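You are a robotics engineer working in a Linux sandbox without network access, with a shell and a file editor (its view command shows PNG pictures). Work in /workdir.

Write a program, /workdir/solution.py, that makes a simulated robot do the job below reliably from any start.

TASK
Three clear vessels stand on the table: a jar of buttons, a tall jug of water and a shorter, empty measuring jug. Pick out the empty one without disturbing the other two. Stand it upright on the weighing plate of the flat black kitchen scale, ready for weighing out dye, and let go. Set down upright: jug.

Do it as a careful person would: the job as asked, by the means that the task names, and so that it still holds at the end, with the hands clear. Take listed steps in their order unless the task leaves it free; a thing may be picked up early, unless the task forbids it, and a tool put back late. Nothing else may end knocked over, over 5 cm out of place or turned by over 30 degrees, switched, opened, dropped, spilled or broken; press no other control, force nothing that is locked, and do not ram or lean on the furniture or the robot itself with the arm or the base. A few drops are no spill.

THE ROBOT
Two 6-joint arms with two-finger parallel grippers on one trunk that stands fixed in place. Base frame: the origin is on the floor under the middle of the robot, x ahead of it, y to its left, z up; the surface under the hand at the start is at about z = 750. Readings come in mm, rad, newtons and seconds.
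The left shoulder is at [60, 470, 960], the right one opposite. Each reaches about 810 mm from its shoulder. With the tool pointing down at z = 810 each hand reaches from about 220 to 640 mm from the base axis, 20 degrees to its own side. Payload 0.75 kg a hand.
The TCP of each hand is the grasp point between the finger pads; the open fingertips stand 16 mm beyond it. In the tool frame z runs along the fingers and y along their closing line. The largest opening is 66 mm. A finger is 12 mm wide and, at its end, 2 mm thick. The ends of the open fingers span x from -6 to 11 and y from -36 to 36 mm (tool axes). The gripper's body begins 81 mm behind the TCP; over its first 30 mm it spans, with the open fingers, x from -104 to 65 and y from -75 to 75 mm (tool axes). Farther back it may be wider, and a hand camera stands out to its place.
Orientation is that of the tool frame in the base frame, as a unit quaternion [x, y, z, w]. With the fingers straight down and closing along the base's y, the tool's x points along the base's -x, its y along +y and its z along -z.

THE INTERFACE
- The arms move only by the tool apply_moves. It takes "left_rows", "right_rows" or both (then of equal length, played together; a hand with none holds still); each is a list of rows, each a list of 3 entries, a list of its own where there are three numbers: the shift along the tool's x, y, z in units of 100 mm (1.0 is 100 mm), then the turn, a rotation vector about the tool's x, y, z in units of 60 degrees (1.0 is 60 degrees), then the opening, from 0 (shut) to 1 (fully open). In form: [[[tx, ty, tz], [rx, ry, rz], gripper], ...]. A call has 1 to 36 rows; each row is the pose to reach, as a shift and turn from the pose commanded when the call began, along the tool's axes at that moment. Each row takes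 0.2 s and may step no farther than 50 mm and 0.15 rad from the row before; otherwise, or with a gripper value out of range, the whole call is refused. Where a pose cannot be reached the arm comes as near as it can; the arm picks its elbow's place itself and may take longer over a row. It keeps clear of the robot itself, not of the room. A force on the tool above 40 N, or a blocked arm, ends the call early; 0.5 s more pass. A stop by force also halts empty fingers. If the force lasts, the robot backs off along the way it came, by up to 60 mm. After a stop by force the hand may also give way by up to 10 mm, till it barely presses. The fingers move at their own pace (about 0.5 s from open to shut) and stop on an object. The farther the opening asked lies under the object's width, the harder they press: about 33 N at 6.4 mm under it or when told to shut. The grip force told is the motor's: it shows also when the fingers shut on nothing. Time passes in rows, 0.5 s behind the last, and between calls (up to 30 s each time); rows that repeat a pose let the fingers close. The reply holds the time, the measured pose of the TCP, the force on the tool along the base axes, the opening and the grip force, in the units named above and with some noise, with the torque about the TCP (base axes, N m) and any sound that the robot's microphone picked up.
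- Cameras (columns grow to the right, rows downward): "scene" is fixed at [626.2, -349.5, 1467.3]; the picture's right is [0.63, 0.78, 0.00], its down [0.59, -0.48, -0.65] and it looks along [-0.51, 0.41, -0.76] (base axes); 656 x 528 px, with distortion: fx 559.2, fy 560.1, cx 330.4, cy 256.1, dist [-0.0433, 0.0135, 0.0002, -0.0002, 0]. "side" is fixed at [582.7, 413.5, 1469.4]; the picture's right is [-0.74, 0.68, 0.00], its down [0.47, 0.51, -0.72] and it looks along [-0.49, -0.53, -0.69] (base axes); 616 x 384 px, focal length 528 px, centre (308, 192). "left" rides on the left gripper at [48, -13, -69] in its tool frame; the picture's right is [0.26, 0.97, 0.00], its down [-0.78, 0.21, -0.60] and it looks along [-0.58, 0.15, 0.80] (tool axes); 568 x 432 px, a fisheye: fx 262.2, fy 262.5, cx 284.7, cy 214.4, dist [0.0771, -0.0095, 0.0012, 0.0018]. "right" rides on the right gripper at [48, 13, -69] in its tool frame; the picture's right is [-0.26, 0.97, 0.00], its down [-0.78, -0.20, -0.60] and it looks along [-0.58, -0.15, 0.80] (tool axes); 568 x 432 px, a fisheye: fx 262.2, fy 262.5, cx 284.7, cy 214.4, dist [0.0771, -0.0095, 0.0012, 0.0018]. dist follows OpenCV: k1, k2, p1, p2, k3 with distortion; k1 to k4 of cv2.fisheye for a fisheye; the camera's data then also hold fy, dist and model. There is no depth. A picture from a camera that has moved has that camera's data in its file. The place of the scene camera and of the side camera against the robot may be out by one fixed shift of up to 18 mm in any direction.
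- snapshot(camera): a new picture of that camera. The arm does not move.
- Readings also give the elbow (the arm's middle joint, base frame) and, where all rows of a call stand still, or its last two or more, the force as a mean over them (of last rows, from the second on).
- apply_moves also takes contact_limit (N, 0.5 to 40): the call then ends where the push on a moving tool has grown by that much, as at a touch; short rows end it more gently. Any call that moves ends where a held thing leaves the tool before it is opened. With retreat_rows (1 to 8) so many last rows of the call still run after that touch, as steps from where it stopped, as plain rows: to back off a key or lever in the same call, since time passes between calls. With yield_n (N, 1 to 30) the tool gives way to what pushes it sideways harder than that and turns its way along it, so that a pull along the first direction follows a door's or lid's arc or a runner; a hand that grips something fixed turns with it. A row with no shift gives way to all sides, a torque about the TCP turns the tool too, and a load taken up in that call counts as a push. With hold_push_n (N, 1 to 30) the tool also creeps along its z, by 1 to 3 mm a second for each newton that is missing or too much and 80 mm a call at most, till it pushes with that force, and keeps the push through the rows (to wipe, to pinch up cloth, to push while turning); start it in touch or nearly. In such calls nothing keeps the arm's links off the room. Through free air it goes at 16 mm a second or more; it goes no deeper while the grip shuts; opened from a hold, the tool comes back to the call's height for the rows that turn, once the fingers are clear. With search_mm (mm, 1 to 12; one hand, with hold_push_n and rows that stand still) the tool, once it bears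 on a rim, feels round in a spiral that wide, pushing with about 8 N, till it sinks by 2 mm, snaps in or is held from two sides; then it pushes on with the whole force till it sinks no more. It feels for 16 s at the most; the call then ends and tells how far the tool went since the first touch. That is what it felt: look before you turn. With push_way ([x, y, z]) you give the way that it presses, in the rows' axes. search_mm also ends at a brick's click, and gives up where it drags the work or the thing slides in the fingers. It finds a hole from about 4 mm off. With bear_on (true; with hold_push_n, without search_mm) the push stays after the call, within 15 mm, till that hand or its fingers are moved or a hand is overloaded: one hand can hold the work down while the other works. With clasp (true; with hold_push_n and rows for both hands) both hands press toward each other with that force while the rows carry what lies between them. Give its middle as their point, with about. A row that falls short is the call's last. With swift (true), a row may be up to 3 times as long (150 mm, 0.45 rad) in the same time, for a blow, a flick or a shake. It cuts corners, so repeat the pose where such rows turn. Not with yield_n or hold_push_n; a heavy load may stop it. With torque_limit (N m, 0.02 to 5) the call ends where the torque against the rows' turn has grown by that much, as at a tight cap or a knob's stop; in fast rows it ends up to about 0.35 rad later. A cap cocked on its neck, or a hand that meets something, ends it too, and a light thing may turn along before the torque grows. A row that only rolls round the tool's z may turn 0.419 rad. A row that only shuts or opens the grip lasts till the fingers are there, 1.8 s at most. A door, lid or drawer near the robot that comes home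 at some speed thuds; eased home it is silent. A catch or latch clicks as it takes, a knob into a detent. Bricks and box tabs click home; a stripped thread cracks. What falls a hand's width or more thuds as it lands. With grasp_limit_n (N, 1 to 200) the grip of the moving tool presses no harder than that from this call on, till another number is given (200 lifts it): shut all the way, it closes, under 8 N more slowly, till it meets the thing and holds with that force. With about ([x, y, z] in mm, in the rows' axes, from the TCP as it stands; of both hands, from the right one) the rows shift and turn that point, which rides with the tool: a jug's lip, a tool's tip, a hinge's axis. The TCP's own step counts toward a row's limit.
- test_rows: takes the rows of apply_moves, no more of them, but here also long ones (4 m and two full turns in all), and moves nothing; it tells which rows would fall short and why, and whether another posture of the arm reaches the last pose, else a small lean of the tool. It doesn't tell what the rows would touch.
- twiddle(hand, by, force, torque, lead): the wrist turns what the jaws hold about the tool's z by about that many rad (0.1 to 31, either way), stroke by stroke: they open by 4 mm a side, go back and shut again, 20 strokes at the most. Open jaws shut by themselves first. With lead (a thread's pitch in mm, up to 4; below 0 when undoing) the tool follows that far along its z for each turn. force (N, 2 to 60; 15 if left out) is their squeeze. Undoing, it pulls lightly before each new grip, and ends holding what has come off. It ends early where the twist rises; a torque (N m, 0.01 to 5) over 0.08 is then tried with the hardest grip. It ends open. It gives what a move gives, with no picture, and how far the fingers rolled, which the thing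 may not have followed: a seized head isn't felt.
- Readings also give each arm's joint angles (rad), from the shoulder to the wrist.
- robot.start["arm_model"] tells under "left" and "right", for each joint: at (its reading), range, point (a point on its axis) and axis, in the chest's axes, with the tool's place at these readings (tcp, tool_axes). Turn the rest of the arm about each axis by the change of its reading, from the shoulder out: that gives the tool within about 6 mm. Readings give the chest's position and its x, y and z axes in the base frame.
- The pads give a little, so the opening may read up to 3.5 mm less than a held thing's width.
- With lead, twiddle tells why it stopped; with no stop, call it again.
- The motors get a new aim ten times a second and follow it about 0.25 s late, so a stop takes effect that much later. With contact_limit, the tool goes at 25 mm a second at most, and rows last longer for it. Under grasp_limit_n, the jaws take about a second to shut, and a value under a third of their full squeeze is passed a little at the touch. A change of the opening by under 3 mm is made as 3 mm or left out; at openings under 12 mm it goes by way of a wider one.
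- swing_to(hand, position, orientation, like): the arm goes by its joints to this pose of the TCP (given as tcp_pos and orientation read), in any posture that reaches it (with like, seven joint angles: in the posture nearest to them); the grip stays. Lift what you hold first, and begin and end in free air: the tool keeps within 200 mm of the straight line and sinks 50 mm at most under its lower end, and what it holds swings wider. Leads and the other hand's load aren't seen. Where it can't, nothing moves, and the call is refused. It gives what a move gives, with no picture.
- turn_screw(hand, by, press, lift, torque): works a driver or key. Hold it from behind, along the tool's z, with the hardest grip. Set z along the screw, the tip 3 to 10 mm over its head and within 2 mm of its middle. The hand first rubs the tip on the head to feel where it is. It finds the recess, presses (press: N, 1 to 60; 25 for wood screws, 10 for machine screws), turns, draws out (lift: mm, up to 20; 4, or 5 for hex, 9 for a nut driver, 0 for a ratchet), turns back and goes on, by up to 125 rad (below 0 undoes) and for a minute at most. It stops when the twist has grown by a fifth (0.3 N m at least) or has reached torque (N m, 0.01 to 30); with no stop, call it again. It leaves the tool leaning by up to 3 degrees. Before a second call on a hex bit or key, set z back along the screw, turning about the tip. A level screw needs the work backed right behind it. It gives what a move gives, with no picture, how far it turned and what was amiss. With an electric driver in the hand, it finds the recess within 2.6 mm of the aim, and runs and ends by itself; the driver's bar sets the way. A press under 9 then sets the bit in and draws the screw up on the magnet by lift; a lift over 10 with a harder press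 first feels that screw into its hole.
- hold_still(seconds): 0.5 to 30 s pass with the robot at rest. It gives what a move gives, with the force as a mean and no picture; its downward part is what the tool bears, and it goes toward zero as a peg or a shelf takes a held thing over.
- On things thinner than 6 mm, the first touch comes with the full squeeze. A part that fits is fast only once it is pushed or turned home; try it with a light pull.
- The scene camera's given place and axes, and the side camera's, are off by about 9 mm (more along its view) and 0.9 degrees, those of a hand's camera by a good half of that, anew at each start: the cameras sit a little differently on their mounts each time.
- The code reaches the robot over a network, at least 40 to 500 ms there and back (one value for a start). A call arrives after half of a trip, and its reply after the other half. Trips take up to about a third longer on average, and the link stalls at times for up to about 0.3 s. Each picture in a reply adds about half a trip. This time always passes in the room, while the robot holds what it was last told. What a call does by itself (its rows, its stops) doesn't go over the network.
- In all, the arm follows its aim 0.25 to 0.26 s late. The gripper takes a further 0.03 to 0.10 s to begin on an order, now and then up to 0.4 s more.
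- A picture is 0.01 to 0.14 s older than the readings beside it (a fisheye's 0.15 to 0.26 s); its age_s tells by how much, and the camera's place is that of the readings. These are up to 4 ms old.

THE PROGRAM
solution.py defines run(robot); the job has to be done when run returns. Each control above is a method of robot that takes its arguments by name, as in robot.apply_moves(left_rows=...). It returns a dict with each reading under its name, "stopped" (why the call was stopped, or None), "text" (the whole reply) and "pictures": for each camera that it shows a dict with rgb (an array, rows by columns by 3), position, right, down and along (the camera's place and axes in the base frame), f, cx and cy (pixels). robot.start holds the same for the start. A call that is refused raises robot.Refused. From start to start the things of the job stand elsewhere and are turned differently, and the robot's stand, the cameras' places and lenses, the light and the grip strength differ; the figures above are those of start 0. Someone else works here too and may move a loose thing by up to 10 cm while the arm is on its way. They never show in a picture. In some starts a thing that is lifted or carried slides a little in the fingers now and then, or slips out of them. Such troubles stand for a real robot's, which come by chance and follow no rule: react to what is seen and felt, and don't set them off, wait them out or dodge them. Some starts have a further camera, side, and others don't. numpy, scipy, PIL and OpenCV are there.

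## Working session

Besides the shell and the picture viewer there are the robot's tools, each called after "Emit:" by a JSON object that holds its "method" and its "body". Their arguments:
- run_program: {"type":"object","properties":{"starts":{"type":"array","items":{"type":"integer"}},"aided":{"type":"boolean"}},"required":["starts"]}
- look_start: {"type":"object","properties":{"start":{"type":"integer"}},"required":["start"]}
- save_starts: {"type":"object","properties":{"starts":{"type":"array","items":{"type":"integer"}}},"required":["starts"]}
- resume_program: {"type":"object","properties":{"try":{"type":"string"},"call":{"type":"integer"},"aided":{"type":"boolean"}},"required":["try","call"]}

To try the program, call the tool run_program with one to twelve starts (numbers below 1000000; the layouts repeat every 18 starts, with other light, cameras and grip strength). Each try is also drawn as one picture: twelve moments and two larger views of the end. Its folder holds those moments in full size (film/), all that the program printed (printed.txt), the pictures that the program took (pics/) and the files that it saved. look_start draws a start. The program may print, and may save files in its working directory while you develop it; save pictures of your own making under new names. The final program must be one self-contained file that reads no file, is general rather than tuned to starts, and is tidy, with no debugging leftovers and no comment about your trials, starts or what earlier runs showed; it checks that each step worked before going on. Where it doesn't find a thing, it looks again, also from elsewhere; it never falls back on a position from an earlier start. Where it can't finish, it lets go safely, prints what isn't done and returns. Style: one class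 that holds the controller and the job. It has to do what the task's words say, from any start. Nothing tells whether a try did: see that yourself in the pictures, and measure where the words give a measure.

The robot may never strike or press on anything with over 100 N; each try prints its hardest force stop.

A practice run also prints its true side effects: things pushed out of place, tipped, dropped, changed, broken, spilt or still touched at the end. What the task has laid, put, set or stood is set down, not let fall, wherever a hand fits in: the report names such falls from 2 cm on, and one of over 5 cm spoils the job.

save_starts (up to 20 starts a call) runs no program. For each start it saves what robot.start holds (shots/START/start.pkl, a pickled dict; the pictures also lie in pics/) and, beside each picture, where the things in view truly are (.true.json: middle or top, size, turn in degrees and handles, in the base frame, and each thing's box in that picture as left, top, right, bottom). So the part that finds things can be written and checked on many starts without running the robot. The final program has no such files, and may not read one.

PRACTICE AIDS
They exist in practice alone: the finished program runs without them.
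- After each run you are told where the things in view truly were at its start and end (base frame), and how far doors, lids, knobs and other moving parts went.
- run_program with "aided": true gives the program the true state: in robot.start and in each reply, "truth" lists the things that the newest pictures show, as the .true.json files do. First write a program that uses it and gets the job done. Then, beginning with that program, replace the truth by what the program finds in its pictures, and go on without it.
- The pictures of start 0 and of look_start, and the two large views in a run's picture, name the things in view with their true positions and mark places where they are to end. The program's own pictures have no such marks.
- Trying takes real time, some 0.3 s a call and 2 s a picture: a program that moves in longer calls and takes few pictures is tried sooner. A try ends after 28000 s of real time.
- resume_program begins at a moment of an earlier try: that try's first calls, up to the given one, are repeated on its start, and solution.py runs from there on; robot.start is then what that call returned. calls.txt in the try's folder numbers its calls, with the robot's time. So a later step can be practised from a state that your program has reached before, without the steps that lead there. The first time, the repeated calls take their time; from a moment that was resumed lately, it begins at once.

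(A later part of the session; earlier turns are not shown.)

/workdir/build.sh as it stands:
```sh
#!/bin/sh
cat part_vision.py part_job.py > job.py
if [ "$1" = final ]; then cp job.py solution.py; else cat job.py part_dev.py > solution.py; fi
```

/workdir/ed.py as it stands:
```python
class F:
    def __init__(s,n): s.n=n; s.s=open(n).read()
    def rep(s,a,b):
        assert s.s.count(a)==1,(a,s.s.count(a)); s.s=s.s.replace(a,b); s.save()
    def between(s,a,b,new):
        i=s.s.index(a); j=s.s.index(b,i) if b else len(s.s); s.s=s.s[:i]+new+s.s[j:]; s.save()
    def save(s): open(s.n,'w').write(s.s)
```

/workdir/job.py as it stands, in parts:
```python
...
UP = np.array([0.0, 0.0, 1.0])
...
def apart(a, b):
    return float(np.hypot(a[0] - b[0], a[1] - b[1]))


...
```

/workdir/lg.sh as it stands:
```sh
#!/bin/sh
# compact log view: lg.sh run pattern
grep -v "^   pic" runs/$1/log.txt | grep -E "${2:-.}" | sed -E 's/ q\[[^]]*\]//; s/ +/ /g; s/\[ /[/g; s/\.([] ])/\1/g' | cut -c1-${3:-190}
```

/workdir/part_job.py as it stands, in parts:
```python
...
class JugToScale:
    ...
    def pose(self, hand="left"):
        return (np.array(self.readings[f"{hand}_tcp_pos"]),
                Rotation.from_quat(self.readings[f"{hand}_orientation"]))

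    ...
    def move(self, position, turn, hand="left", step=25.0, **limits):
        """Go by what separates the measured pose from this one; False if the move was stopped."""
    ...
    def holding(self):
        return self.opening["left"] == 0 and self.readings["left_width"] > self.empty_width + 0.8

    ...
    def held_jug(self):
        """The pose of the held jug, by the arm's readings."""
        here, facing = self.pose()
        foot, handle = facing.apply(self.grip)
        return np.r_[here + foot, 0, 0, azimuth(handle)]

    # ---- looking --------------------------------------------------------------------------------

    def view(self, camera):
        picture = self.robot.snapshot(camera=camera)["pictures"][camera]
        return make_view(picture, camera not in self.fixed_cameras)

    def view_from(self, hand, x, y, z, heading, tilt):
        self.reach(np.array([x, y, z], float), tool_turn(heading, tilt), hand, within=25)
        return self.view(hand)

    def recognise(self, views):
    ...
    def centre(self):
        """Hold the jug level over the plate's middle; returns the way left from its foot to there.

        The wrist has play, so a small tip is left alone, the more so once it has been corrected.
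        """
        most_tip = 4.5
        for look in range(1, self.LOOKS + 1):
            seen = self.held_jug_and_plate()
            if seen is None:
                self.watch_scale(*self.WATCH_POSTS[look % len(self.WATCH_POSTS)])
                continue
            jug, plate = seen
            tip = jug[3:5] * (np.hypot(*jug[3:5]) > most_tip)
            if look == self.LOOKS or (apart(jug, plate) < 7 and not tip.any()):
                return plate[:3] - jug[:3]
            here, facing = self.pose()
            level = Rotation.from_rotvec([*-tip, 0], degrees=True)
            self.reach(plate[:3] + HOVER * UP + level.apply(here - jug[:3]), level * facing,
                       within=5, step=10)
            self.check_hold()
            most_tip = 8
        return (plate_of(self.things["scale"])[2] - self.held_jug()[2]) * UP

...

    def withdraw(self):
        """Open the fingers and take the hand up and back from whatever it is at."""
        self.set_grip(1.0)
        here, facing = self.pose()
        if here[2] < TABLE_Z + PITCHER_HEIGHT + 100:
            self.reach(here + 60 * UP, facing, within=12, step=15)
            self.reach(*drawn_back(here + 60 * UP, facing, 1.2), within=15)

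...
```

```bash
cd /workdir && python rep.py '010*'; for s in 26 30 31; do echo == $s; ./lg.sh 010_start$s "approach|under_hand|##|fit_together.*jar" 170 | sed -E 's/ r\[.*JUG/ JUG/; s/ jar .*//' | head -14; done
```

```text
010_start26 PLAN t45 h-80 gap26 r573 b17 Setback: the jug is not seen where it stood. PLAN t45 h-80 gap26 r572 b17 STOP:pinch:d): the force on the tool chan w5.5 g32 C[-0 -16 46][-3 -4] C[0 -1 48][0 0] DONE => [ 2 -3  0] y96 t0 F29
010_start27 PLAN t40 h-95 gap33 r558 b24 w8.0 g33 C[10 2 58][-1 -4] C[-7 1 42][-0 -5] C[8 -3 50][0 0] C[-9 3 40][-0 -4] C[8 -3 47][-0 0] DONE => [ 2 -2  0] y69 t0 F32
010_start28 PLAN t40 h-90 gap30 r551 b24 w8.0 g21 C[10 -39 54][-10 -4] C[0 3 45][0 -1] DONE => [ 2 -6  0] y64 t0 F27
010_start29 PLAN t20 h-50 gap29 r551 b41 w2.7 g33 C[12 3 31][-0 -4] C[-0 -0 44][-0 -4] DONE => [  2 -13   0] y65 t0 F27
010_start30 PLAN t20 h-15 gap29 r553 b42 Setback: the jug is not seen where it stood. PLAN t20 h-10 gap29 r561 b44 w3.4 g20 C[-8 -4 38][0 1] C[-0 0 45][0 2] DONE => [ 7 -6  0] y-93 t0 F29
010_start31 PLAN t40 h-25 gap33 r556 b20 Setback: the jug is not seen where it stood. PLAN t40 h-15 gap33 r556 b23 w8.6 g32 C[22 -25 63][-10 -6] C[-7 1 36][-1 0] C[1 -0 49][-1 0] DONE => [ 1 -4  0] y-114 t0 F30
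010_start32 PLAN t40 h-60 gap33 r547 b24 w7.8 g29 C[16 -27 52][-10 -3] C[-4 3 41][0 -1] DONE => [ 2 -8  0] y-93 t0 F30
010_start34 PLAN t50 h-85 gap18 r565 b13 w9.8 g32 C[13 13 39][3 -1] CNone C[0 0 48][3 -1] DONE => [-1 -6  0] y-90 t0 F27
010_start35 PLAN t40 h-30 gap34 r560 b20 w8.1 g25 C[8 -19 48][-3 -3] C[2 0 49][0 0] DONE => [ 2 -3  0] y-83 t0 F28
010_start39 PLAN t50 h20 gap19 r578 b12 w10.5 g27 C[0 -23 56][-8 -2] C[-2 -5 50][-1 -1] DONE => [0 4 0] y-85 t0 F39
== 26
 fit_together [0.1s] scale [374.4 -138.5 748.3 -0.1 0.1 0.4] jug [290.7 216.7 750.4 0.1 -0.2 89.5]
36.1 l approach.reach n17 [220 285 994] e[2 -1.3 -0.2] JUG [290.7 217.5 750 ] y89 t0 
 jug_under_hand [0.4s] [283.3 230 750.4 0.1 -0.2 89.5]
39.0 l approach.reach n4 [219 263 948] e[-0.4 0.9 3.4] JUG [282.5 171.5 750 ] y88 t0 
 jug_under_hand [0.5s] None
## Setback: the jug is not seen where it stood.
 fit_together [0.1s] scale [360.4 -143.4 747.9 -0.2 0.1 -0.4] jug [268.8 146.4 750.6 0.1 -0.2 88.2]
72.2 l approach.reach n18 [198 214 994] e[0.4 -2 -3.2] JUG [278.5 151.5 750 ] y88 t0 
 jug_under_hand [0.4s] [272.8 161.8 750.6 0.1 -0.2 88.2]
74.9 l approach.reach n3 [209 195 948] e[1.3 0.3 7.3] JUG [278.5 151.5 750 ] y88 t0 
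 jug_under_hand [0.5s] [270.2 161.6 750.6 0.1 -0.2 88.2]
 fit_together [0.1s] scale [370.9 -135.6 748 -0.1 0.1 0.2] jug [390.5 -140.2 769.4 0.1 -0.1 97.6]
## Done: the empty jug stands on the weighing plate.
== 30
 fit_together [0.1s] scale [323.8 -80.1 749.1 -0 0.1 0 ] jug [259.1 302 749.8 0.1 -0.2 -4.1]
32.2 l approach.reach n10 [162 269 994] e[1.1 -1 -1 ] JUG [258.6 290.3 750 ] y-5 t0 
 jug_under_hand [0.4s] [249.7 279 749.8 0.1 -0.2 -4.1]
34.5 l approach.reach n4 [187 236 948] e[-2.5 0.2 6.1] JUG [274.5 329 750 ] y-4 t0 
 jug_under_hand [0.5s] None
## Setback: the jug is not seen where it stood.
 fit_together [0.1s] scale [317.4 -93.6 749.2 -0 0.1 -0.4] jug [280.1 346.7 750 0.2 -0.2 -1.4]
63.9 l approach.reach n10 [186 305 994] e[2.6 -1.1 -2.3] JUG [282.5 347.5 750 ] y-2 t0 
 jug_under_hand [0.5s] [276.6 338.8 750 0.2 -0.2 -1.4]
66.3 l approach.reach n4 [217 291 948] e[-0.9 -1 5.4] JUG [282.5 347.5 750 ] y-2 t0 
 jug_under_hand [0.5s] [279.5 339.9 750 0.2 -0.2 -1.4]
 fit_together [0.1s] scale [321.2 -93.6 747.9 -0 0 -0.6] jug [344.2 -99.1 768.7 0.1 -0.1 -91.1]
## Done: the empty jug stands on the weighing plate.
== 31
 fit_together [0.1s] scale [334.5 -128.3 748.4 -0 0.1 0 ] jug [270.7 262.4 749.3 0.1 -0.2 -19.8]
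32.9 l approach.reach n10 [173 244 993] e[-0.3 0.6 -1.5] JUG [260.4 250 750 ] y-20 t0 
 jug_under_hand [0.5s] [268 244.7 749.3 0.1 -0.2 -19.8]
35.3 l approach.reach n4 [203 212 947] e[0.1 -0.1 4.8] JUG [287.4 242 750 ] y-20 t0 
 jug_under_hand [0.5s] None
## Setback: the jug is not seen where it stood.
 fit_together [0.1s] scale [325.7 -134.7 748.3 -0 0 -0.3] jug [336.8 230.5 750.3 0.2 -0.2 -8.3]
65.9 l approach.reach n9 [244 196 994] e[-1.7 1.4 -5.7] JUG [330.4 227 750 ] y-20 t0 
 jug_under_hand [0.5s] [334.8 221.4 750.3 0.2 -0.2 -8.3]
68.4 l approach.reach n4 [276 178 948] e[-2.6 0.2 5.8] JUG [330.4 227 750 ] y-20 t0 
 jug_under_hand [0.5s] [337.6 221.7 750.3 0.2 -0.2 -8.3]
 fit_together [0.1s] scale [329.5 -132.3 748.2 -0.1 -0.1 -0.8] jug [348.7 -136.3 768.8 0.1 -0 -109.8]
## Done: the empty jug stands on the weighing plate.
```

```bash
cd /workdir && ./lg.sh 010_start29 "centre|set_down|withdraw" 150 | head -20; ./lg.sh 010_start39 "carry|centre|set_down|withdraw" 150 | tail -22; ./lg.sh 010_start26 "pinch" 330
```

```text
69.7 l centre.reach n3 [277 -71 936] e[-2.1 2.5 -9.6] r[1.1 0.5 -0.2] F[1 2 -12] w2.6 g33.1 JUG [330 -84.6 800 ] y70 t4 
71.2 l centre.reach n3 [277 -71 936] e[-0.5 -0.2 -0.7] r[0.2 -0.1 -0.1] F[0 -0 -10] w2.6 g32.4 JUG [333 -88.6 810 ] y70 t5 
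75.2 l set_down n2 [277 -71 928] e[0.4 -2.3 8.1] r[-0.9 -0.2 0.2] F[10 -22 -0] w2.6 g32.9 JUG [333 -90.6 811 ] y70 t5 
76.6 l set_down n3 [278 -74 924] e[0.1 -0.4 5.5] r[-0.5 -0.4 -0 ] F[9 -21 2] w2.6 g33.3 JUG [333 -91.6 805 ] y70 t5 
78.0 l set_down n3 [278 -74 918] e[0.1 -0.2 5 ] r[-0.5 -0.1 -0.1] F[7 -16 3] w2.6 g33.4 JUG [333 -92.6 798 ] y70 t5 
79.4 l set_down n3 [278 -74 911] e[0 -0.7 5.4] r[-0.4 -0.2 -0.1] F[4 -9 3] w2.6 g32.9 JUG [332.8 -94.5 792 ] y69 t6 
80.8 l set_down n3 [278 -75 906] e[0.3 -0.7 6.4] r[-0.5 -0.1 -0.1] F[3 -6 5] w2.6 g33.3 JUG [333.8 -95.5 788 ] y69 t6 
82.2 l set_down n3 [278 -76 904] e[0.2 -0.4 2.2] r[-0.2 -0.1 0.1] F[-0 -3 3] w2.6 g33.3 JUG [333.8 -95.5 782 ] y69 t6 
83.6 l set_down n3 [278 -76 900] e[-0.1 0.4 0.2] r[-0.1 -0.1 0 ] F[1 -4 5] w2.6 g33.0 JUG [332.8 -95.5 776 ] y69 t6 
84.8 l set_down n2 [278 -76 896] e[0.7 -0.5 0.8] r[0 0 0] F[1 -4 6] w2.6 g33.0 JUG [333.8 -96.5 773 ] y69 t6 
86.0 l set_down n2 [279 -76 893] e[0.2 -1.1 4.1] r[-0.3 -0.2 -0 ] F[4 -10 12] w2.6 g33.1 JUG [333.8 -97.5 773 ] y69 t7 
87.2 l set_down n2 [279 -77 893] e[0.6 -1.1 3.6] r[-0.5 -0.3 -0 ] F[4 -9 14] w2.6 g33.2 JUG [334.8 -99.5 773 ] y69 t7 
88.5 l set_down n2 [280 -78 905] e[-0.7 0.1 -7.5] r[0.2 0.1 -0 ] F[-5 8 0] w2.6 g33.1 JUG [334.8 -99.5 773 ] y69 t7 
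90.3 l withdraw.set_grip n3 [279 -78 897] e[-0.1 0.9 -0.8] r[0.2 0.1 -0 ] F[-2 4 2] w66.0 g0.0 JUG [339.9 -103.1 768 ] y65 t0 
92.3 l withdraw.reach n6 [279 -77 956] e[-1.5 3.9 -28.1] r[2.7 1.2 -0.2] F[-1 1 -10] w66.0 g0.1 JUG [339.9 -103.1 768 ] y65 t0 
93.7 l withdraw.reach n3 [279 -77 956] e[0.6 -0.3 0.2] r[0 0.2 -0 ] F[-1 2 -9] w66.0 g0.0 JUG [339.9 -103.1 768 ] y65 t0 
95.5 l withdraw.reach n5 [290 -28 1021] e[-0.7 -2.5 7.1] r[-1 -0.7 0.4] F[10 -21 3] w66.0 g0.0 JUG [339.9 -103.1 768 ] y65 t0 
47.0 l carry.reach n5 [338 89 960] e[0.3 0.6 6.5] r[-0.8 0.1 0.2] F[5 -17 -4] w10.5 g27.1 JUG [322.5 141.7 844 ] y1 t2 
48.6 l carry.reach n5 [380 81 960] e[1.7 -0.8 -0.3] r[-0.3 0.1 0.6] F[7 -17 -5] w10.1 g26.9 JUG [387.5 133.2 839 ] y-21 t4 
50.2 l carry.reach n5 [414 57 960] e[-3.6 2.2 13 ] r[-0.5 -0.1 -0.6] F[-9 11 0] w10.1 g27.6 JUG [438.6 104.1 854 ] y-44 t4 
51.8 l carry.reach n5 [439 18 960] e[-1 -1.2 0.4] r[-0.5 -0.2 -0.2] F[-13 10 -2] w9.8 g27.1 JUG [482.2 49.8 846 ] y-62 t8 
53.6 l carry.reach n6 [452 -42 960] e[4.2 1.6 -1.5] r[0.5 0.1 0.4] F[-15 14 -2] w9.8 g27.2 JUG [501.6 -9 844 ] y-64 t7 
55.4 l carry.reach n6 [439 -102 960] e[-1.7 0.3 -0.7] r[-0.1 -0 -0.2] F[-17 21 -4] w9.4 g27.0 JUG [484.8 -75.5 845 ] y-69 t7 
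57.3 l carry.reach n6 [401 -152 960] e[0.3 -1.2 0.4] r[0.4 -0.4 -0 ] F[-17 27 -4] w9.4 g27.1 JUG [452 -130.1 847 ] y-74 t7 
59.1 l carry.reach n6 [345 -183 960] e[2 0.9 -1.1] r[-0 0.2 -0 ] F[-14 28 -4] w9.4 g27.8 JUG [399.2 -164.8 845 ] y-79 t7 
61.1 l carry.reach n7 [279 -212 936] e[-0.7 -0.4 -0.5] r[0.2 -0.3 -0 ] F[-6 16 0] w9.0 g27.4 JUG [332.5 -202.6 825 ] y-84 t9 
64.2 l centre.reach n3 [284 -205 926] e[-2.7 -3.2 1.2] r[-0.1 0.1 -0.4] F[-13 33 -4] w9.0 g27.3 JUG [333.7 -192.6 814 ] y-85 t1 
67.4 l set_down n2 [284 -203 920] e[0.4 1.4 -20.9] r[1.6 0.6 0 ] F[11 -29 -0] w9.0 g26.9 JUG [335.7 -184.6 786 ] y-85 t1 
68.6 l set_down n3 [285 -201 891] e[0.4 -1 5.7] r[-0.5 -0.2 0.1] F[9 -23 0] w9.0 g26.8 JUG [336.7 -186.6 782 ] y-85 t1 
69.8 l set_down n3 [285 -202 889] e[-0.1 0.9 -0.5] r[0.2 0 0 ] F[10 -24 -0] w9.0 g27.2 JUG [336.7 -185.6 774 ] y-85 t1 
70.8 l set_down n2 [285 -201 884] e[0.3 -0.5 3.8] r[-0.3 -0.2 -0 ] F[8 -21 0] w9.0 g26.8 JUG [336.7 -185.6 774 ] y-85 t1 
71.8 l set_down n2 [285 -202 883] e[0 0.5 0.3] r[0 0 0] F[2 -5 -1] w9.0 g27.1 JUG [336.7 -185.6 770 ] y-85 t1 
72.8 l set_down n2 [285 -201 880] e[0.3 -0.9 4.2] r[-0.3 -0.1 -0.1] F[1 -4 0] w9.0 g27.1 JUG [336.7 -186.6 770 ] y-85 t1 
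73.8 l set_down n2 [286 -202 880] e[0.3 -0.4 3.5] r[-0.3 -0.1 0 ] F[5 -15 3] w9.0 g26.6 JUG [337.7 -187.6 769 ] y-85 t1 
74.8 l set_down n2 [286 -203 891] e[-0.6 1.1 -8.1] r[0.5 0.2 -0.2] F[-1 2 -2] w9.0 g27.2 JUG [336.7 -185.6 769 ] y-85 t1 
76.4 l withdraw.set_grip n3 [285 -202 883] e[0.2 -0.1 0.5] r[-0.1 -0 0.1] F[-5 12 -2] w65.9 g0.0 JUG [337.7 -185.6 768 ] y-85 t0 
78.2 l withdraw.reach n6 [286 -202 943] e[-0.3 0.7 -13.3] r[1 0.2 -0.2] F[-3 7 -8] w65.9 g0.1 JUG [337.7 -185.6 768 ] y-85 t0 
79.2 l withdraw.reach n2 [286 -202 943] e[1.5 -0.2 -0.5] r[-0.2 -0.2 0.4] F[16 -36 2] w65.9 g0.1 JUG [337.7 -185.6 768 ] y-85 t0 
80.8 l withdraw.reach n5 [284 -151 1008] e[-0.7 -0.4 1.9] r[-0.2 0 -0.2] F[13 -30 3] w65.9 g0.0 JUG [337.7 -185.6 768 ] y-85 t0 
81.2 l pinch n14 [217 139 876] e[-0.9 6.8 1.7] r[0.5 -0.5 -0.6] F[5 -7 -2] w66.0 g0.7 JUG [277.5 151.5 751 ] y88 t0 stopped in row 14 (left hand): the force on the tool changed by as much as was asked; the commanded pose now lies on the row's line, as far along as the tool got
82.5 l pinch n2 [217 139 876] e[-0.3 3.8 2.8] r[-0.5 -0 1 ] F[-3 9 3] w65.9 g0.0 JUG [278.5 151.5 750 ] y88 t0 
84.3 l pinch.set_grip n3 [217 143 878] e[0.1 -1.8 1.1] r[0.1 -0.1 -0.6] F[-6 3 4] w5.5 g32.6 JUG [276.3 158.9 754 ] y103 t5 
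```

```bash
cd /workdir && python - <<'E'
from ed import F
f=F('part_job.py')
f.between('''        here, facing = self.pose()
        touch, lag''','''    def withdraw(''','''        here, facing = self.pose()
        touch, lag = here + np.clip(way, [-10, -10, -np.inf], 10), -35.0
        while self.holding():
            z = self.pose()[0][2]
            height = z - touch[2]
            if lag > (6 if height < 20 else 30) or height < -40:
                self.move(self.pose()[0] + lag * UP, self.pose()[1])
                return
            step = np.clip(height / 2.5, 4, 10)
            self.move(np.r_[touch[:2], z - step], facing, step=6)
            sunk = z - self.pose()[0][2]
            lag = 0.0 if sunk > 0.6 * step else lag + step - sunk

''')
f.rep('''        The wrist has play, so a small tip is left alone, the more so once it has been corrected.
        """
        most_tip = 4.5
''','''        The wrist has play, so small errors are left alone, the more so after a first correction.
        """
        most_off, most_tip = 7, 4.5
''')
f.rep("(apart(jug, plate) < 7 and not tip.any())","(apart(jug, plate) < most_off and not tip.any())")
f.rep("            most_tip = 8\n","            most_off, most_tip = 10, 7\n")
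E
./build.sh && python -c "import job"
```

```text
(no output)
```

Emit:
{"method": "run_program", "body": {"starts": [37,55,57,75,51,47,40,36], "aided": true}}

```text
start 37: the program ran to its end; ended at 115 s after 67 calls; force stops 0; side effects: none; picture: runs/011_start37/film.png
truly, at the start (base frame, mm): dye jug middle [288.0, 178.0, 822.0], turned -83.0 degrees; kitchen scale pan top [338.0, -190.0, 768.0], turned -90.0 degrees; lid middle [340.0, -10.0, 917.0], turned -90.0 degrees; button jar middle [340.0, -10.0, 832.0], turned -90.0 degrees; kitchen scale middle [320.0, -190.0, 759.0], turned -90.0 degrees; button middle [352.0, -31.0, 757.0], turned -110.0 degrees; kitchen scale tare button middle [234.0, -245.0, 769.0], slid to -0.0 (shut 0.0, open 2.0); button middle [328.0, -31.0, 757.0], turned -160.0 degrees; button middle [364.0, -10.0, 757.0], turned -60.0 degrees; button middle [340.0, -10.0, 757.0], turned 0.0 degrees; water jug middle [364.0, 370.0, 855.0], turned 0.0 degrees; button middle [315.0, -10.0, 757.0], turned 150.0 degrees; button middle [352.0, 11.0, 757.0], turned 50.0 degrees; warp beam middle [533.0, -288.0, 764.0], turned to -0.0 degrees (shut 0.0, open -14.0); button middle [328.0, 11.0, 757.0], turned 100.0 degrees; row counter count key middle [459.0, 164.0, 771.0], slid to -0.0 (shut 0.0, open 2.0)
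truly, at the end (base frame, mm): dye jug middle [339.0, -202.0, 840.0], turned -94.0 degrees; kitchen scale pan top [338.0, -190.0, 768.0], turned -90.0 degrees; warp beam middle [533.0, -288.0, 764.0], turned to -0.0 degrees (shut 0.0, open -14.0); lid middle [340.0, -10.0, 917.0], turned -90.0 degrees; kitchen scale middle [320.0, -190.0, 759.0], turned -90.0 degrees; kitchen scale tare button middle [234.0, -245.0, 769.0], slid to -0.0 (shut 0.0, open 2.0); water jug middle [364.0, 370.0, 855.0], turned 0.0 degrees; grooved heddle bar middle [633.0, -313.0, 781.0], turned 166.0 degrees; warp thread middle [676.0, -356.0, 773.0]; warp thread middle [677.0, -350.0, 773.0]; warp thread middle [678.0, -346.0, 773.0]; warp thread middle [679.0, -362.0, 773.0]; warp thread middle [680.0, -340.0, 773.0]; warp thread middle [681.0, -335.0, 773.0]; warp thread middle [682.0, -369.0, 773.0]; warp thread middle [683.0, -330.0, 773.0]
truly, parts that move: kitchen scale tare button slides from 0 (shut) to 2 (open) mm: -0 at the start, -0 to -0 on the way, -0 at the end; warp beam turns from 0 (shut) to -14 (open) degrees: -0 at the start, -0 to -0 on the way, -0 at the end; row counter count key slides from 0 (shut) to 2 (open) mm: -0 at the start, -0 to -0 on the way, -0 at the end; warp beam wing nut turns from 0 (shut) to 180 (open) degrees: 0 at the start, 0 to 0 on the way, 0 at the end; row counter reset key slides from 0 (shut) to 2 (open) mm: -0 at the start, -0 to -0 on the way, -0 at the end
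Setback: the jug is not seen where it stood. / Done: the empty jug stands on the weighing plate.

start 55: the program ran to its end; ended at 88 s after 55 calls; force stops 0; side effects: none; picture: runs/011_start55/film.png
truly, at the start (base frame, mm): dye jug middle [288.0, 178.0, 822.0], turned -83.0 degrees; kitchen scale pan top [338.0, -190.0, 768.0], turned -90.0 degrees; lid middle [340.0, -10.0, 917.0], turned -90.0 degrees; button jar middle [340.0, -10.0, 832.0], turned -90.0 degrees; row counter reset key middle [459.0, 130.0, 771.0], slid to -0.0 (shut 0.0, open 2.0); row counter count key middle [459.0, 164.0, 771.0], slid to -0.0 (shut 0.0, open 2.0); button middle [328.0, 11.0, 757.0], turned 100.0 degrees; button middle [352.0, 11.0, 757.0], turned 50.0 degrees; row counter middle [470.0, 150.0, 759.0], turned -90.0 degrees; button middle [340.0, -10.0, 757.0], turned 0.0 degrees; button middle [316.0, -10.0, 757.0], turned 150.0 degrees; button middle [364.0, -10.0, 757.0], turned -60.0 degrees; button middle [328.0, -31.0, 757.0], turned -160.0 degrees; water jug middle [364.0, 370.0, 855.0], turned 0.0 degrees; kitchen scale middle [320.0, -190.0, 759.0], turned -90.0 degrees; button middle [352.0, -31.0, 757.0], turned -110.0 degrees
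truly, at the end (base frame, mm): dye jug middle [341.0, -208.0, 840.0], turned -93.0 degrees; kitchen scale pan top [338.0, -190.0, 768.0], turned -90.0 degrees; warp beam middle [533.0, -288.0, 764.0], turned to -0.0 degrees (shut 0.0, open -14.0); lid middle [340.0, -10.0, 917.0], turned -90.0 degrees; kitchen scale middle [320.0, -190.0, 759.0], turned -90.0 degrees; kitchen scale tare button middle [234.0, -245.0, 769.0], slid to -0.0 (shut 0.0, open 2.0); water jug middle [364.0, 370.0, 855.0], turned 0.0 degrees; grooved heddle bar middle [633.0, -312.0, 781.0], turned 166.0 degrees; warp thread middle [676.0, -356.0, 773.0]; warp thread middle [677.0, -350.0, 773.0]; warp thread middle [678.0, -346.0, 773.0]; warp thread middle [679.0, -362.0, 773.0]; warp thread middle [680.0, -340.0, 773.0]; warp thread middle [681.0, -335.0, 773.0]; warp thread middle [683.0, -330.0, 773.0]; warp thread middle [682.0, -369.0, 773.0]
truly, parts that move: row counter reset key slides from 0 (shut) to 2 (open) mm: -0 at the start, -0 to -0 on the way, -0 at the end; row counter count key slides from 0 (shut) to 2 (open) mm: -0 at the start, -0 to -0 on the way, -0 at the end; kitchen scale tare button slides from 0 (shut) to 2 (open) mm: -0 at the start, -0 to -0 on the way, -0 at the end; warp beam wing nut turns from 0 (shut) to 180 (open) degrees: 0 at the start, 0 to 0 on the way, 0 at the end; warp beam turns from 0 (shut) to -14 (open) degrees: -0 at the start, -0 to -0 on the way, -0 at the end
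Done: the empty jug stands on the weighing plate.

start 57: the program ran to its end; ended at 95 s after 53 calls; force stops 0; side effects: none; picture: runs/011_start57/film.png
truly, at the start (base frame, mm): dye jug middle [267.0, 163.0, 822.0], turned 21.0 degrees; kitchen scale pan top [338.0, -190.0, 768.0], turned -90.0 degrees; lid middle [340.0, -10.0, 917.0], turned -90.0 degrees; button jar middle [340.0, -10.0, 832.0], turned -90.0 degrees; button middle [352.0, 11.0, 757.0], turned 50.0 degrees; button middle [328.0, 11.0, 757.0], turned 100.0 degrees; row counter reset key middle [459.0, 130.0, 771.0], slid to -0.0 (shut 0.0, open 2.0); kitchen scale middle [320.0, -190.0, 759.0], turned -90.0 degrees; button middle [340.0, -10.0, 757.0], turned 0.0 degrees; button middle [364.0, -10.0, 757.0], turned -60.0 degrees; button middle [315.0, -10.0, 757.0], turned 150.0 degrees; row counter count key middle [459.0, 164.0, 771.0], slid to -0.0 (shut 0.0, open 2.0); button middle [352.0, -31.0, 757.0], turned -110.0 degrees; button middle [328.0, -31.0, 757.0], turned -160.0 degrees; row counter middle [470.0, 150.0, 759.0], turned -90.0 degrees; kitchen scale tare button middle [234.0, -245.0, 769.0], slid to -0.0 (shut 0.0, open 2.0)
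truly, at the end (base frame, mm): dye jug middle [345.0, -202.0, 840.0], turned -80.0 degrees; kitchen scale pan top [338.0, -190.0, 768.0], turned -90.0 degrees; warp beam middle [533.0, -288.0, 764.0], turned to -0.0 degrees (shut 0.0, open -14.0); lid middle [340.0, -10.0, 917.0], turned -90.0 degrees; kitchen scale middle [320.0, -190.0, 759.0], turned -90.0 degrees; kitchen scale tare button middle [234.0, -245.0, 769.0], slid to -0.0 (shut 0.0, open 2.0); grooved heddle bar middle [633.0, -313.0, 781.0], turned 166.0 degrees; water jug middle [364.0, 370.0, 855.0], turned 0.0 degrees; warp thread middle [676.0, -356.0, 773.0]; warp thread middle [677.0, -350.0, 773.0]; warp thread middle [678.0, -346.0, 773.0]; warp thread middle [679.0, -362.0, 773.0]; warp thread middle [680.0, -340.0, 773.0]; warp thread middle [681.0, -335.0, 773.0]; warp thread middle [682.0, -369.0, 773.0]; warp thread middle [683.0, -330.0, 773.0]
truly, parts that move: row counter reset key slides from 0 (shut) to 2 (open) mm: -0 at the start, -0 to -0 on the way, -0 at the end; row counter count key slides from 0 (shut) to 2 (open) mm: -0 at the start, -0 to -0 on the way, -0 at the end; kitchen scale tare button slides from 0 (shut) to 2 (open) mm: -0 at the start, -0 to -0 on the way, -0 at the end; warp beam wing nut turns from 0 (shut) to 180 (open) degrees: 0 at the start, 0 to 0 on the way, 0 at the end; warp beam turns from 0 (shut) to -14 (open) degrees: -0 at the start, -0 to -0 on the way, -0 at the end
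Done: the empty jug stands on the weighing plate.

start 75: the program ran to its end; ended at 158 s after 82 calls; force stops 0; side effects: none; picture: runs/011_start75/film.png
truly, at the start (base frame, mm): dye jug middle [267.0, 163.0, 822.0], turned 21.0 degrees; kitchen scale pan top [338.0, -190.0, 768.0], turned -90.0 degrees; lid middle [340.0, -10.0, 917.0], turned -90.0 degrees; button jar middle [340.0, -10.0, 832.0], turned -90.0 degrees; kitchen scale middle [320.0, -190.0, 759.0], turned -90.0 degrees; button middle [352.0, 11.0, 757.0], turned 50.0 degrees; button middle [328.0, 11.0, 757.0], turned 100.0 degrees; row counter reset key middle [459.0, 130.0, 771.0], slid to -0.0 (shut 0.0, open 2.0); button middle [340.0, -10.0, 757.0], turned 0.0 degrees; button middle [364.0, -10.0, 757.0], turned -60.0 degrees; button middle [315.0, -10.0, 757.0], turned 150.0 degrees; row counter count key middle [459.0, 164.0, 771.0], slid to -0.0 (shut 0.0, open 2.0); button middle [352.0, -31.0, 757.0], turned -110.0 degrees; button middle [328.0, -31.0, 757.0], turned -160.0 degrees; kitchen scale tare button middle [234.0, -245.0, 769.0], slid to -0.0 (shut 0.0, open 2.0); row counter middle [470.0, 150.0, 759.0], turned -90.0 degrees
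truly, at the end (base frame, mm): dye jug middle [352.0, -180.0, 840.0], turned 33.0 degrees; kitchen scale pan top [338.0, -190.0, 768.0], turned -90.0 degrees; warp beam middle [533.0, -288.0, 764.0], turned to -0.0 degrees (shut 0.0, open -14.0); lid middle [341.0, -14.0, 917.0], turned -92.0 degrees; kitchen scale middle [320.0, -190.0, 759.0], turned -90.0 degrees; kitchen scale tare button middle [234.0, -245.0, 769.0], slid to -0.0 (shut 0.0, open 2.0); water jug middle [364.0, 370.0, 855.0], turned 0.0 degrees; grooved heddle bar middle [633.0, -313.0, 781.0], turned 166.0 degrees; warp thread middle [676.0, -356.0, 773.0]; warp thread middle [677.0, -350.0, 773.0]; warp thread middle [678.0, -346.0, 773.0]; warp thread middle [679.0, -362.0, 773.0]; warp thread middle [680.0, -340.0, 773.0]; warp thread middle [681.0, -335.0, 773.0]; warp thread middle [682.0, -369.0, 773.0]; warp thread middle [683.0, -330.0, 773.0]
truly, parts that move: row counter reset key slides from 0 (shut) to 2 (open) mm: -0 at the start, -0 to -0 on the way, -0 at the end; row counter count key slides from 0 (shut) to 2 (open) mm: -0 at the start, -0 to -0 on the way, -0 at the end; kitchen scale tare button slides from 0 (shut) to 2 (open) mm: -0 at the start, -0 to -0 on the way, -0 at the end; warp beam turns from 0 (shut) to -14 (open) degrees: -0 at the start, -0 to -0 on the way, -0 at the end; warp beam wing nut turns from 0 (shut) to 180 (open) degrees: 0 at the start, 0 to 0 on the way, 0 at the end
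Setback: the jug slipped out of the fingers. / Done: the empty jug stands on the weighing plate.

start 51: the program ran to its end; ended at 123 s after 74 calls; force stops 0; side effects: none; picture: runs/011_start51/film.png
truly, at the start (base frame, mm): dye jug middle [374.0, 198.0, 822.0], turned -177.0 degrees; kitchen scale pan top [388.0, -140.0, 768.0], turned -90.0 degrees; lid middle [390.0, 40.0, 917.0], turned -90.0 degrees; button jar middle [390.0, 40.0, 832.0], turned -90.0 degrees; kitchen scale tare button middle [284.0, -195.0, 769.0], slid to -0.0 (shut 0.0, open 2.0); kitchen scale middle [370.0, -140.0, 759.0], turned -90.0 degrees; button middle [378.0, 61.0, 757.0], turned 100.0 degrees; button middle [366.0, 40.0, 757.0], turned 150.0 degrees; button middle [402.0, 61.0, 757.0], turned 50.0 degrees; button middle [378.0, 19.0, 757.0], turned -160.0 degrees; button middle [390.0, 40.0, 757.0], turned 0.0 degrees; button middle [415.0, 40.0, 757.0], turned -60.0 degrees; button middle [402.0, 19.0, 757.0], turned -110.0 degrees; row counter reset key middle [509.0, 180.0, 771.0], slid to -0.0 (shut 0.0, open 2.0); water jug middle [414.0, 420.0, 855.0], turned 0.0 degrees; row counter count key middle [509.0, 214.0, 771.0], slid to -0.0 (shut 0.0, open 2.0)
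truly, at the end (base frame, mm): dye jug middle [378.0, -130.0, 840.0], turned 129.0 degrees; kitchen scale pan top [388.0, -140.0, 768.0], turned -90.0 degrees; lid middle [390.0, 40.0, 917.0], turned -90.0 degrees; warp beam middle [583.0, -238.0, 764.0], turned to -0.0 degrees (shut 0.0, open -14.0); kitchen scale middle [370.0, -140.0, 759.0], turned -90.0 degrees; kitchen scale tare button middle [284.0, -195.0, 769.0], slid to -0.0 (shut 0.0, open 2.0); grooved heddle bar middle [683.0, -263.0, 781.0], turned 166.0 degrees; button jar middle [390.0, 40.0, 832.0], turned -90.0 degrees; warp thread middle [726.0, -306.0, 773.0]; warp thread middle [727.0, -300.0, 773.0]; water jug middle [414.0, 420.0, 855.0], turned 0.0 degrees; warp thread middle [728.0, -296.0, 773.0]; warp thread middle [730.0, -290.0, 773.0]; warp thread middle [729.0, -312.0, 773.0]; warp thread middle [731.0, -285.0, 773.0]; warp thread middle [733.0, -280.0, 773.0]
truly, parts that move: kitchen scale tare button slides from 0 (shut) to 2 (open) mm: -0 at the start, -0 to -0 on the way, -0 at the end; row counter reset key slides from 0 (shut) to 2 (open) mm: -0 at the start, -0 to -0 on the way, -0 at the end; row counter count key slides from 0 (shut) to 2 (open) mm: -0 at the start, -0 to -0 on the way, -0 at the end; warp beam turns from 0 (shut) to -14 (open) degrees: -0 at the start, -0 to -0 on the way, -0 at the end; warp beam wing nut turns from 0 (shut) to 180 (open) degrees: 0 at the start, 0 to 0 on the way, 0 at the end
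Setback: the jug is not seen where it stood. / Done: the empty jug stands on the weighing plate.

start 47: the program ran to its end; ended at 102 s after 60 calls; force stops 0; side effects: none; picture: runs/011_start47/film.png
truly, at the start (base frame, mm): dye jug middle [326.0, 293.0, 822.0], turned 133.0 degrees; kitchen scale pan top [338.0, -90.0, 768.0], turned -90.0 degrees; lid middle [340.0, 90.0, 917.0], turned -90.0 degrees; button jar middle [340.0, 90.0, 832.0], turned -90.0 degrees; kitchen scale middle [320.0, -90.0, 759.0], turned -90.0 degrees; button middle [352.0, 69.0, 757.0], turned -110.0 degrees; button middle [328.0, 69.0, 757.0], turned -160.0 degrees; button middle [364.0, 90.0, 757.0], turned -60.0 degrees; button middle [340.0, 90.0, 757.0], turned 0.0 degrees; button middle [316.0, 90.0, 757.0], turned 150.0 degrees; water jug middle [364.0, 470.0, 855.0], turned 0.0 degrees; button middle [352.0, 111.0, 757.0], turned 50.0 degrees; button middle [328.0, 111.0, 757.0], turned 100.0 degrees; kitchen scale tare button middle [234.0, -145.0, 769.0], slid to -0.0 (shut 0.0, open 2.0); row counter count key middle [459.0, 264.0, 771.0], slid to -0.0 (shut 0.0, open 2.0); row counter reset key middle [459.0, 230.0, 771.0], slid to -0.0 (shut 0.0, open 2.0)
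truly, at the end (base frame, mm): dye jug middle [342.0, -75.0, 840.0], turned 70.0 degrees; kitchen scale pan top [338.0, -90.0, 768.0], turned -90.0 degrees; lid middle [340.0, 90.0, 917.0], turned -90.0 degrees; warp beam middle [533.0, -188.0, 764.0], turned to -0.0 degrees (shut 0.0, open -14.0); kitchen scale middle [320.0, -90.0, 759.0], turned -90.0 degrees; button jar middle [340.0, 90.0, 832.0], turned -90.0 degrees; kitchen scale tare button middle [234.0, -145.0, 769.0], slid to -0.0 (shut 0.0, open 2.0); grooved heddle bar middle [633.0, -212.0, 781.0], turned 166.0 degrees; warp thread middle [676.0, -256.0, 773.0]; warp thread middle [677.0, -250.0, 773.0]; warp thread middle [678.0, -246.0, 773.0]; warp thread middle [680.0, -240.0, 773.0]; warp thread middle [679.0, -262.0, 773.0]; warp thread middle [681.0, -235.0, 773.0]; button middle [328.0, 111.0, 757.0], turned 100.0 degrees; warp thread middle [683.0, -230.0, 773.0]
truly, parts that move: kitchen scale tare button slides from 0 (shut) to 2 (open) mm: -0 at the start, -0 to -0 on the way, -0 at the end; row counter count key slides from 0 (shut) to 2 (open) mm: -0 at the start, -0 to -0 on the way, -0 at the end; row counter reset key slides from 0 (shut) to 2 (open) mm: -0 at the start, -0 to -0 on the way, -0 at the end; warp beam wing nut turns from 0 (shut) to 180 (open) degrees: 0 at the start, 0 to 0 on the way, 0 at the end; warp beam turns from 0 (shut) to -14 (open) degrees: -0 at the start, -0 to -0 on the way, -0 at the end
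Done: the empty jug stands on the weighing plate.

start 40: the program ran to its end; ended at 97 s after 60 calls; force stops 0; side effects: none; picture: runs/011_start40/film.png
truly, at the start (base frame, mm): dye jug middle [327.0, 241.0, 822.0], turned -139.0 degrees; kitchen scale pan top [338.0, -140.0, 768.0], turned -90.0 degrees; lid middle [340.0, 40.0, 917.0], turned -90.0 degrees; button jar middle [340.0, 40.0, 832.0], turned -90.0 degrees; row counter count key middle [459.0, 214.0, 771.0], slid to -0.0 (shut 0.0, open 2.0); row counter reset key middle [459.0, 180.0, 771.0], slid to -0.0 (shut 0.0, open 2.0); water jug middle [364.0, 420.0, 855.0], turned 0.0 degrees; kitchen scale middle [320.0, -140.0, 759.0], turned -90.0 degrees; row counter middle [470.0, 200.0, 759.0], turned -90.0 degrees; kitchen scale tare button middle [234.0, -195.0, 769.0], slid to -0.0 (shut 0.0, open 2.0); button middle [328.0, 19.0, 757.0], turned -160.0 degrees; button middle [352.0, 19.0, 757.0], turned -110.0 degrees; button middle [316.0, 40.0, 757.0], turned 150.0 degrees; button middle [352.0, 61.0, 757.0], turned 50.0 degrees; button middle [328.0, 61.0, 757.0], turned 100.0 degrees; button middle [340.0, 40.0, 757.0], turned 0.0 degrees
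truly, at the end (base frame, mm): dye jug middle [330.0, -126.0, 840.0], turned 96.0 degrees; kitchen scale pan top [338.0, -140.0, 768.0], turned -90.0 degrees; lid middle [340.0, 40.0, 917.0], turned -90.0 degrees; warp beam middle [533.0, -238.0, 764.0], turned to -0.0 degrees (shut 0.0, open -14.0); kitchen scale middle [320.0, -140.0, 759.0], turned -90.0 degrees; kitchen scale tare button middle [234.0, -195.0, 769.0], slid to -0.0 (shut 0.0, open 2.0); grooved heddle bar middle [633.0, -262.0, 781.0], turned 166.0 degrees; water jug middle [364.0, 420.0, 855.0], turned 0.0 degrees; button jar middle [340.0, 40.0, 832.0], turned -90.0 degrees; warp thread middle [676.0, -306.0, 773.0]; warp thread middle [677.0, -300.0, 773.0]; warp thread middle [678.0, -296.0, 773.0]; warp thread middle [680.0, -290.0, 773.0]; warp thread middle [679.0, -312.0, 773.0]; warp thread middle [681.0, -285.0, 773.0]; warp thread middle [683.0, -280.0, 773.0]
truly, parts that move: row counter count key slides from 0 (shut) to 2 (open) mm: -0 at the start, -0 to -0 on the way, -0 at the end; row counter reset key slides from 0 (shut) to 2 (open) mm: -0 at the start, -0 to -0 on the way, -0 at the end; kitchen scale tare button slides from 0 (shut) to 2 (open) mm: -0 at the start, -0 to -0 on the way, -0 at the end; warp beam wing nut turns from 0 (shut) to 180 (open) degrees: 0 at the start, 0 to 0 on the way, 0 at the end; warp beam turns from 0 (shut) to -14 (open) degrees: -0 at the start, -0 to -0 on the way, -0 at the end
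Done: the empty jug stands on the weighing plate.

start 36: the program ran to its end; ended at 111 s after 71 calls; force stops 0; side effects: none; picture: runs/011_start36/film.png
truly, at the start (base frame, mm): dye jug middle [281.0, 172.0, 822.0], turned -177.0 degrees; kitchen scale pan top [338.0, -140.0, 768.0], turned -90.0 degrees; lid middle [340.0, 40.0, 917.0], turned -90.0 degrees; button jar middle [340.0, 40.0, 832.0], turned -90.0 degrees; button middle [328.0, 61.0, 757.0], turned 100.0 degrees; button middle [352.0, 61.0, 757.0], turned 50.0 degrees; button middle [340.0, 40.0, 757.0], turned 0.0 degrees; button middle [316.0, 40.0, 757.0], turned 150.0 degrees; button middle [365.0, 40.0, 757.0], turned -60.0 degrees; button middle [328.0, 19.0, 757.0], turned -160.0 degrees; button middle [352.0, 19.0, 757.0], turned -110.0 degrees; kitchen scale middle [320.0, -140.0, 759.0], turned -90.0 degrees; row counter reset key middle [459.0, 180.0, 771.0], slid to -0.0 (shut 0.0, open 2.0); row counter count key middle [459.0, 214.0, 771.0], slid to -0.0 (shut 0.0, open 2.0); kitchen scale tare button middle [234.0, -195.0, 769.0], slid to -0.0 (shut 0.0, open 2.0); row counter middle [470.0, 200.0, 759.0], turned -90.0 degrees
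truly, at the end (base frame, mm): dye jug middle [332.0, -129.0, 840.0], turned 108.0 degrees; kitchen scale pan top [338.0, -140.0, 768.0], turned -90.0 degrees; lid middle [340.0, 40.0, 917.0], turned -90.0 degrees; warp beam middle [533.0, -238.0, 764.0], turned to -0.0 degrees (shut 0.0, open -14.0); kitchen scale middle [320.0, -140.0, 759.0], turned -90.0 degrees; kitchen scale tare button middle [234.0, -195.0, 769.0], slid to -0.0 (shut 0.0, open 2.0); grooved heddle bar middle [633.0, -263.0, 781.0], turned 166.0 degrees; button jar middle [340.0, 40.0, 832.0], turned -90.0 degrees; water jug middle [364.0, 420.0, 855.0], turned 0.0 degrees; warp thread middle [676.0, -306.0, 773.0]; warp thread middle [677.0, -300.0, 773.0]; warp thread middle [678.0, -296.0, 773.0]; warp thread middle [679.0, -312.0, 773.0]; warp thread middle [680.0, -290.0, 773.0]; warp thread middle [681.0, -285.0, 773.0]; warp thread middle [683.0, -280.0, 773.0]
truly, parts that move: row counter reset key slides from 0 (shut) to 2 (open) mm: -0 at the start, -0 to -0 on the way, -0 at the end; row counter count key slides from 0 (shut) to 2 (open) mm: -0 at the start, -0 to -0 on the way, -0 at the end; kitchen scale tare button slides from 0 (shut) to 2 (open) mm: -0 at the start, -0 to -0 on the way, -0 at the end; warp beam turns from 0 (shut) to -14 (open) degrees: -0 at the start, -0 to -0 on the way, -0 at the end; warp beam wing nut turns from 0 (shut) to 180 (open) degrees: 0 at the start, 0 to 0 on the way, 0 at the end
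Done: the empty jug stands on the weighing plate.
```

```bash
cd /workdir && python rep.py '011*'; wc -l part_vision.py part_job.py part_dev.py; cat build.sh
```

```text
011_start36 PLAN t35 h-20 gap18 r576 b25 w4.5 g32 C[8 -10 50][-3 -1] C[23 15 7][4 -8] C[-17 -11 73][-6 6] C[-4 -3 65][-0 -0] DONE => [-2 -3  0] y108 t0 F35
011_start37 PLAN t50 h-80 gap20 r579 b13 Setback: the jug is not seen where it stood. PLAN t50 h-80 gap21 r584 b13 w10.6 g33 C[-0 1 37][-2 2] DONE => [2 2 0] y-94 t0 F33
011_start40 PLAN t30 h30 gap20 r571 b46 w3.7 g21 C[6 -3 45][-1 -1] C[1 3 43][-1 -2] DONE => [-6  0  0] y96 t0 F29
011_start47 PLAN t20 h-50 gap29 r555 b41 w2.6 g26 C[24 8 50][2 -6] C[0 0 49][-0 -0] DONE => [-1  1  0] y70 t0 F27
011_start51 PLAN t50 h-60 gap19 r563 b13 Setback: the jug is not seen where it stood. PLAN t50 h-60 gap19 r564 b13 w8.8 g22 C[4 -23 53][-6 -9] C[0 1 42][0 0] DONE => [-1 -1  0] y129 t0 F29
011_start55 PLAN t50 h-80 gap19 r580 b13 w9.9 g32 C[-0 11 37][1 2] C[0 -0 45][1 2] DONE => [ 4 -4  0] y-93 t0 F36
011_start57 PLAN t50 h20 gap19 r579 b12 w10.6 g24 C[-1 -4 49][-1 -4] C[-1 -3 49][0 -0] DONE => [4 2 0] y-80 t0 F34
011_start75 PLAN t50 h20 gap19 r580 b12 w10.7 g22 STOP:carry.reach:): the held thing left the too Setback: the jug slipped out of the fingers. PLAN t50 h-135 gap20 r580 b23 w5.9 g22 C[-10 -8 14][-4 4] C[1 -16 68][-6 -2] OOR C[-0 0 45][0 0] OOR OOR DONE => [2 2 0] y33 t0 F39
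  381 part_vision.py
  413 part_job.py
   49 part_dev.py
  843 total
#!/bin/sh
cat part_vision.py part_job.py > job.py
if [ "$1" = final ]; then cp job.py solution.py; else cat job.py part_dev.py > solution.py; fi
```

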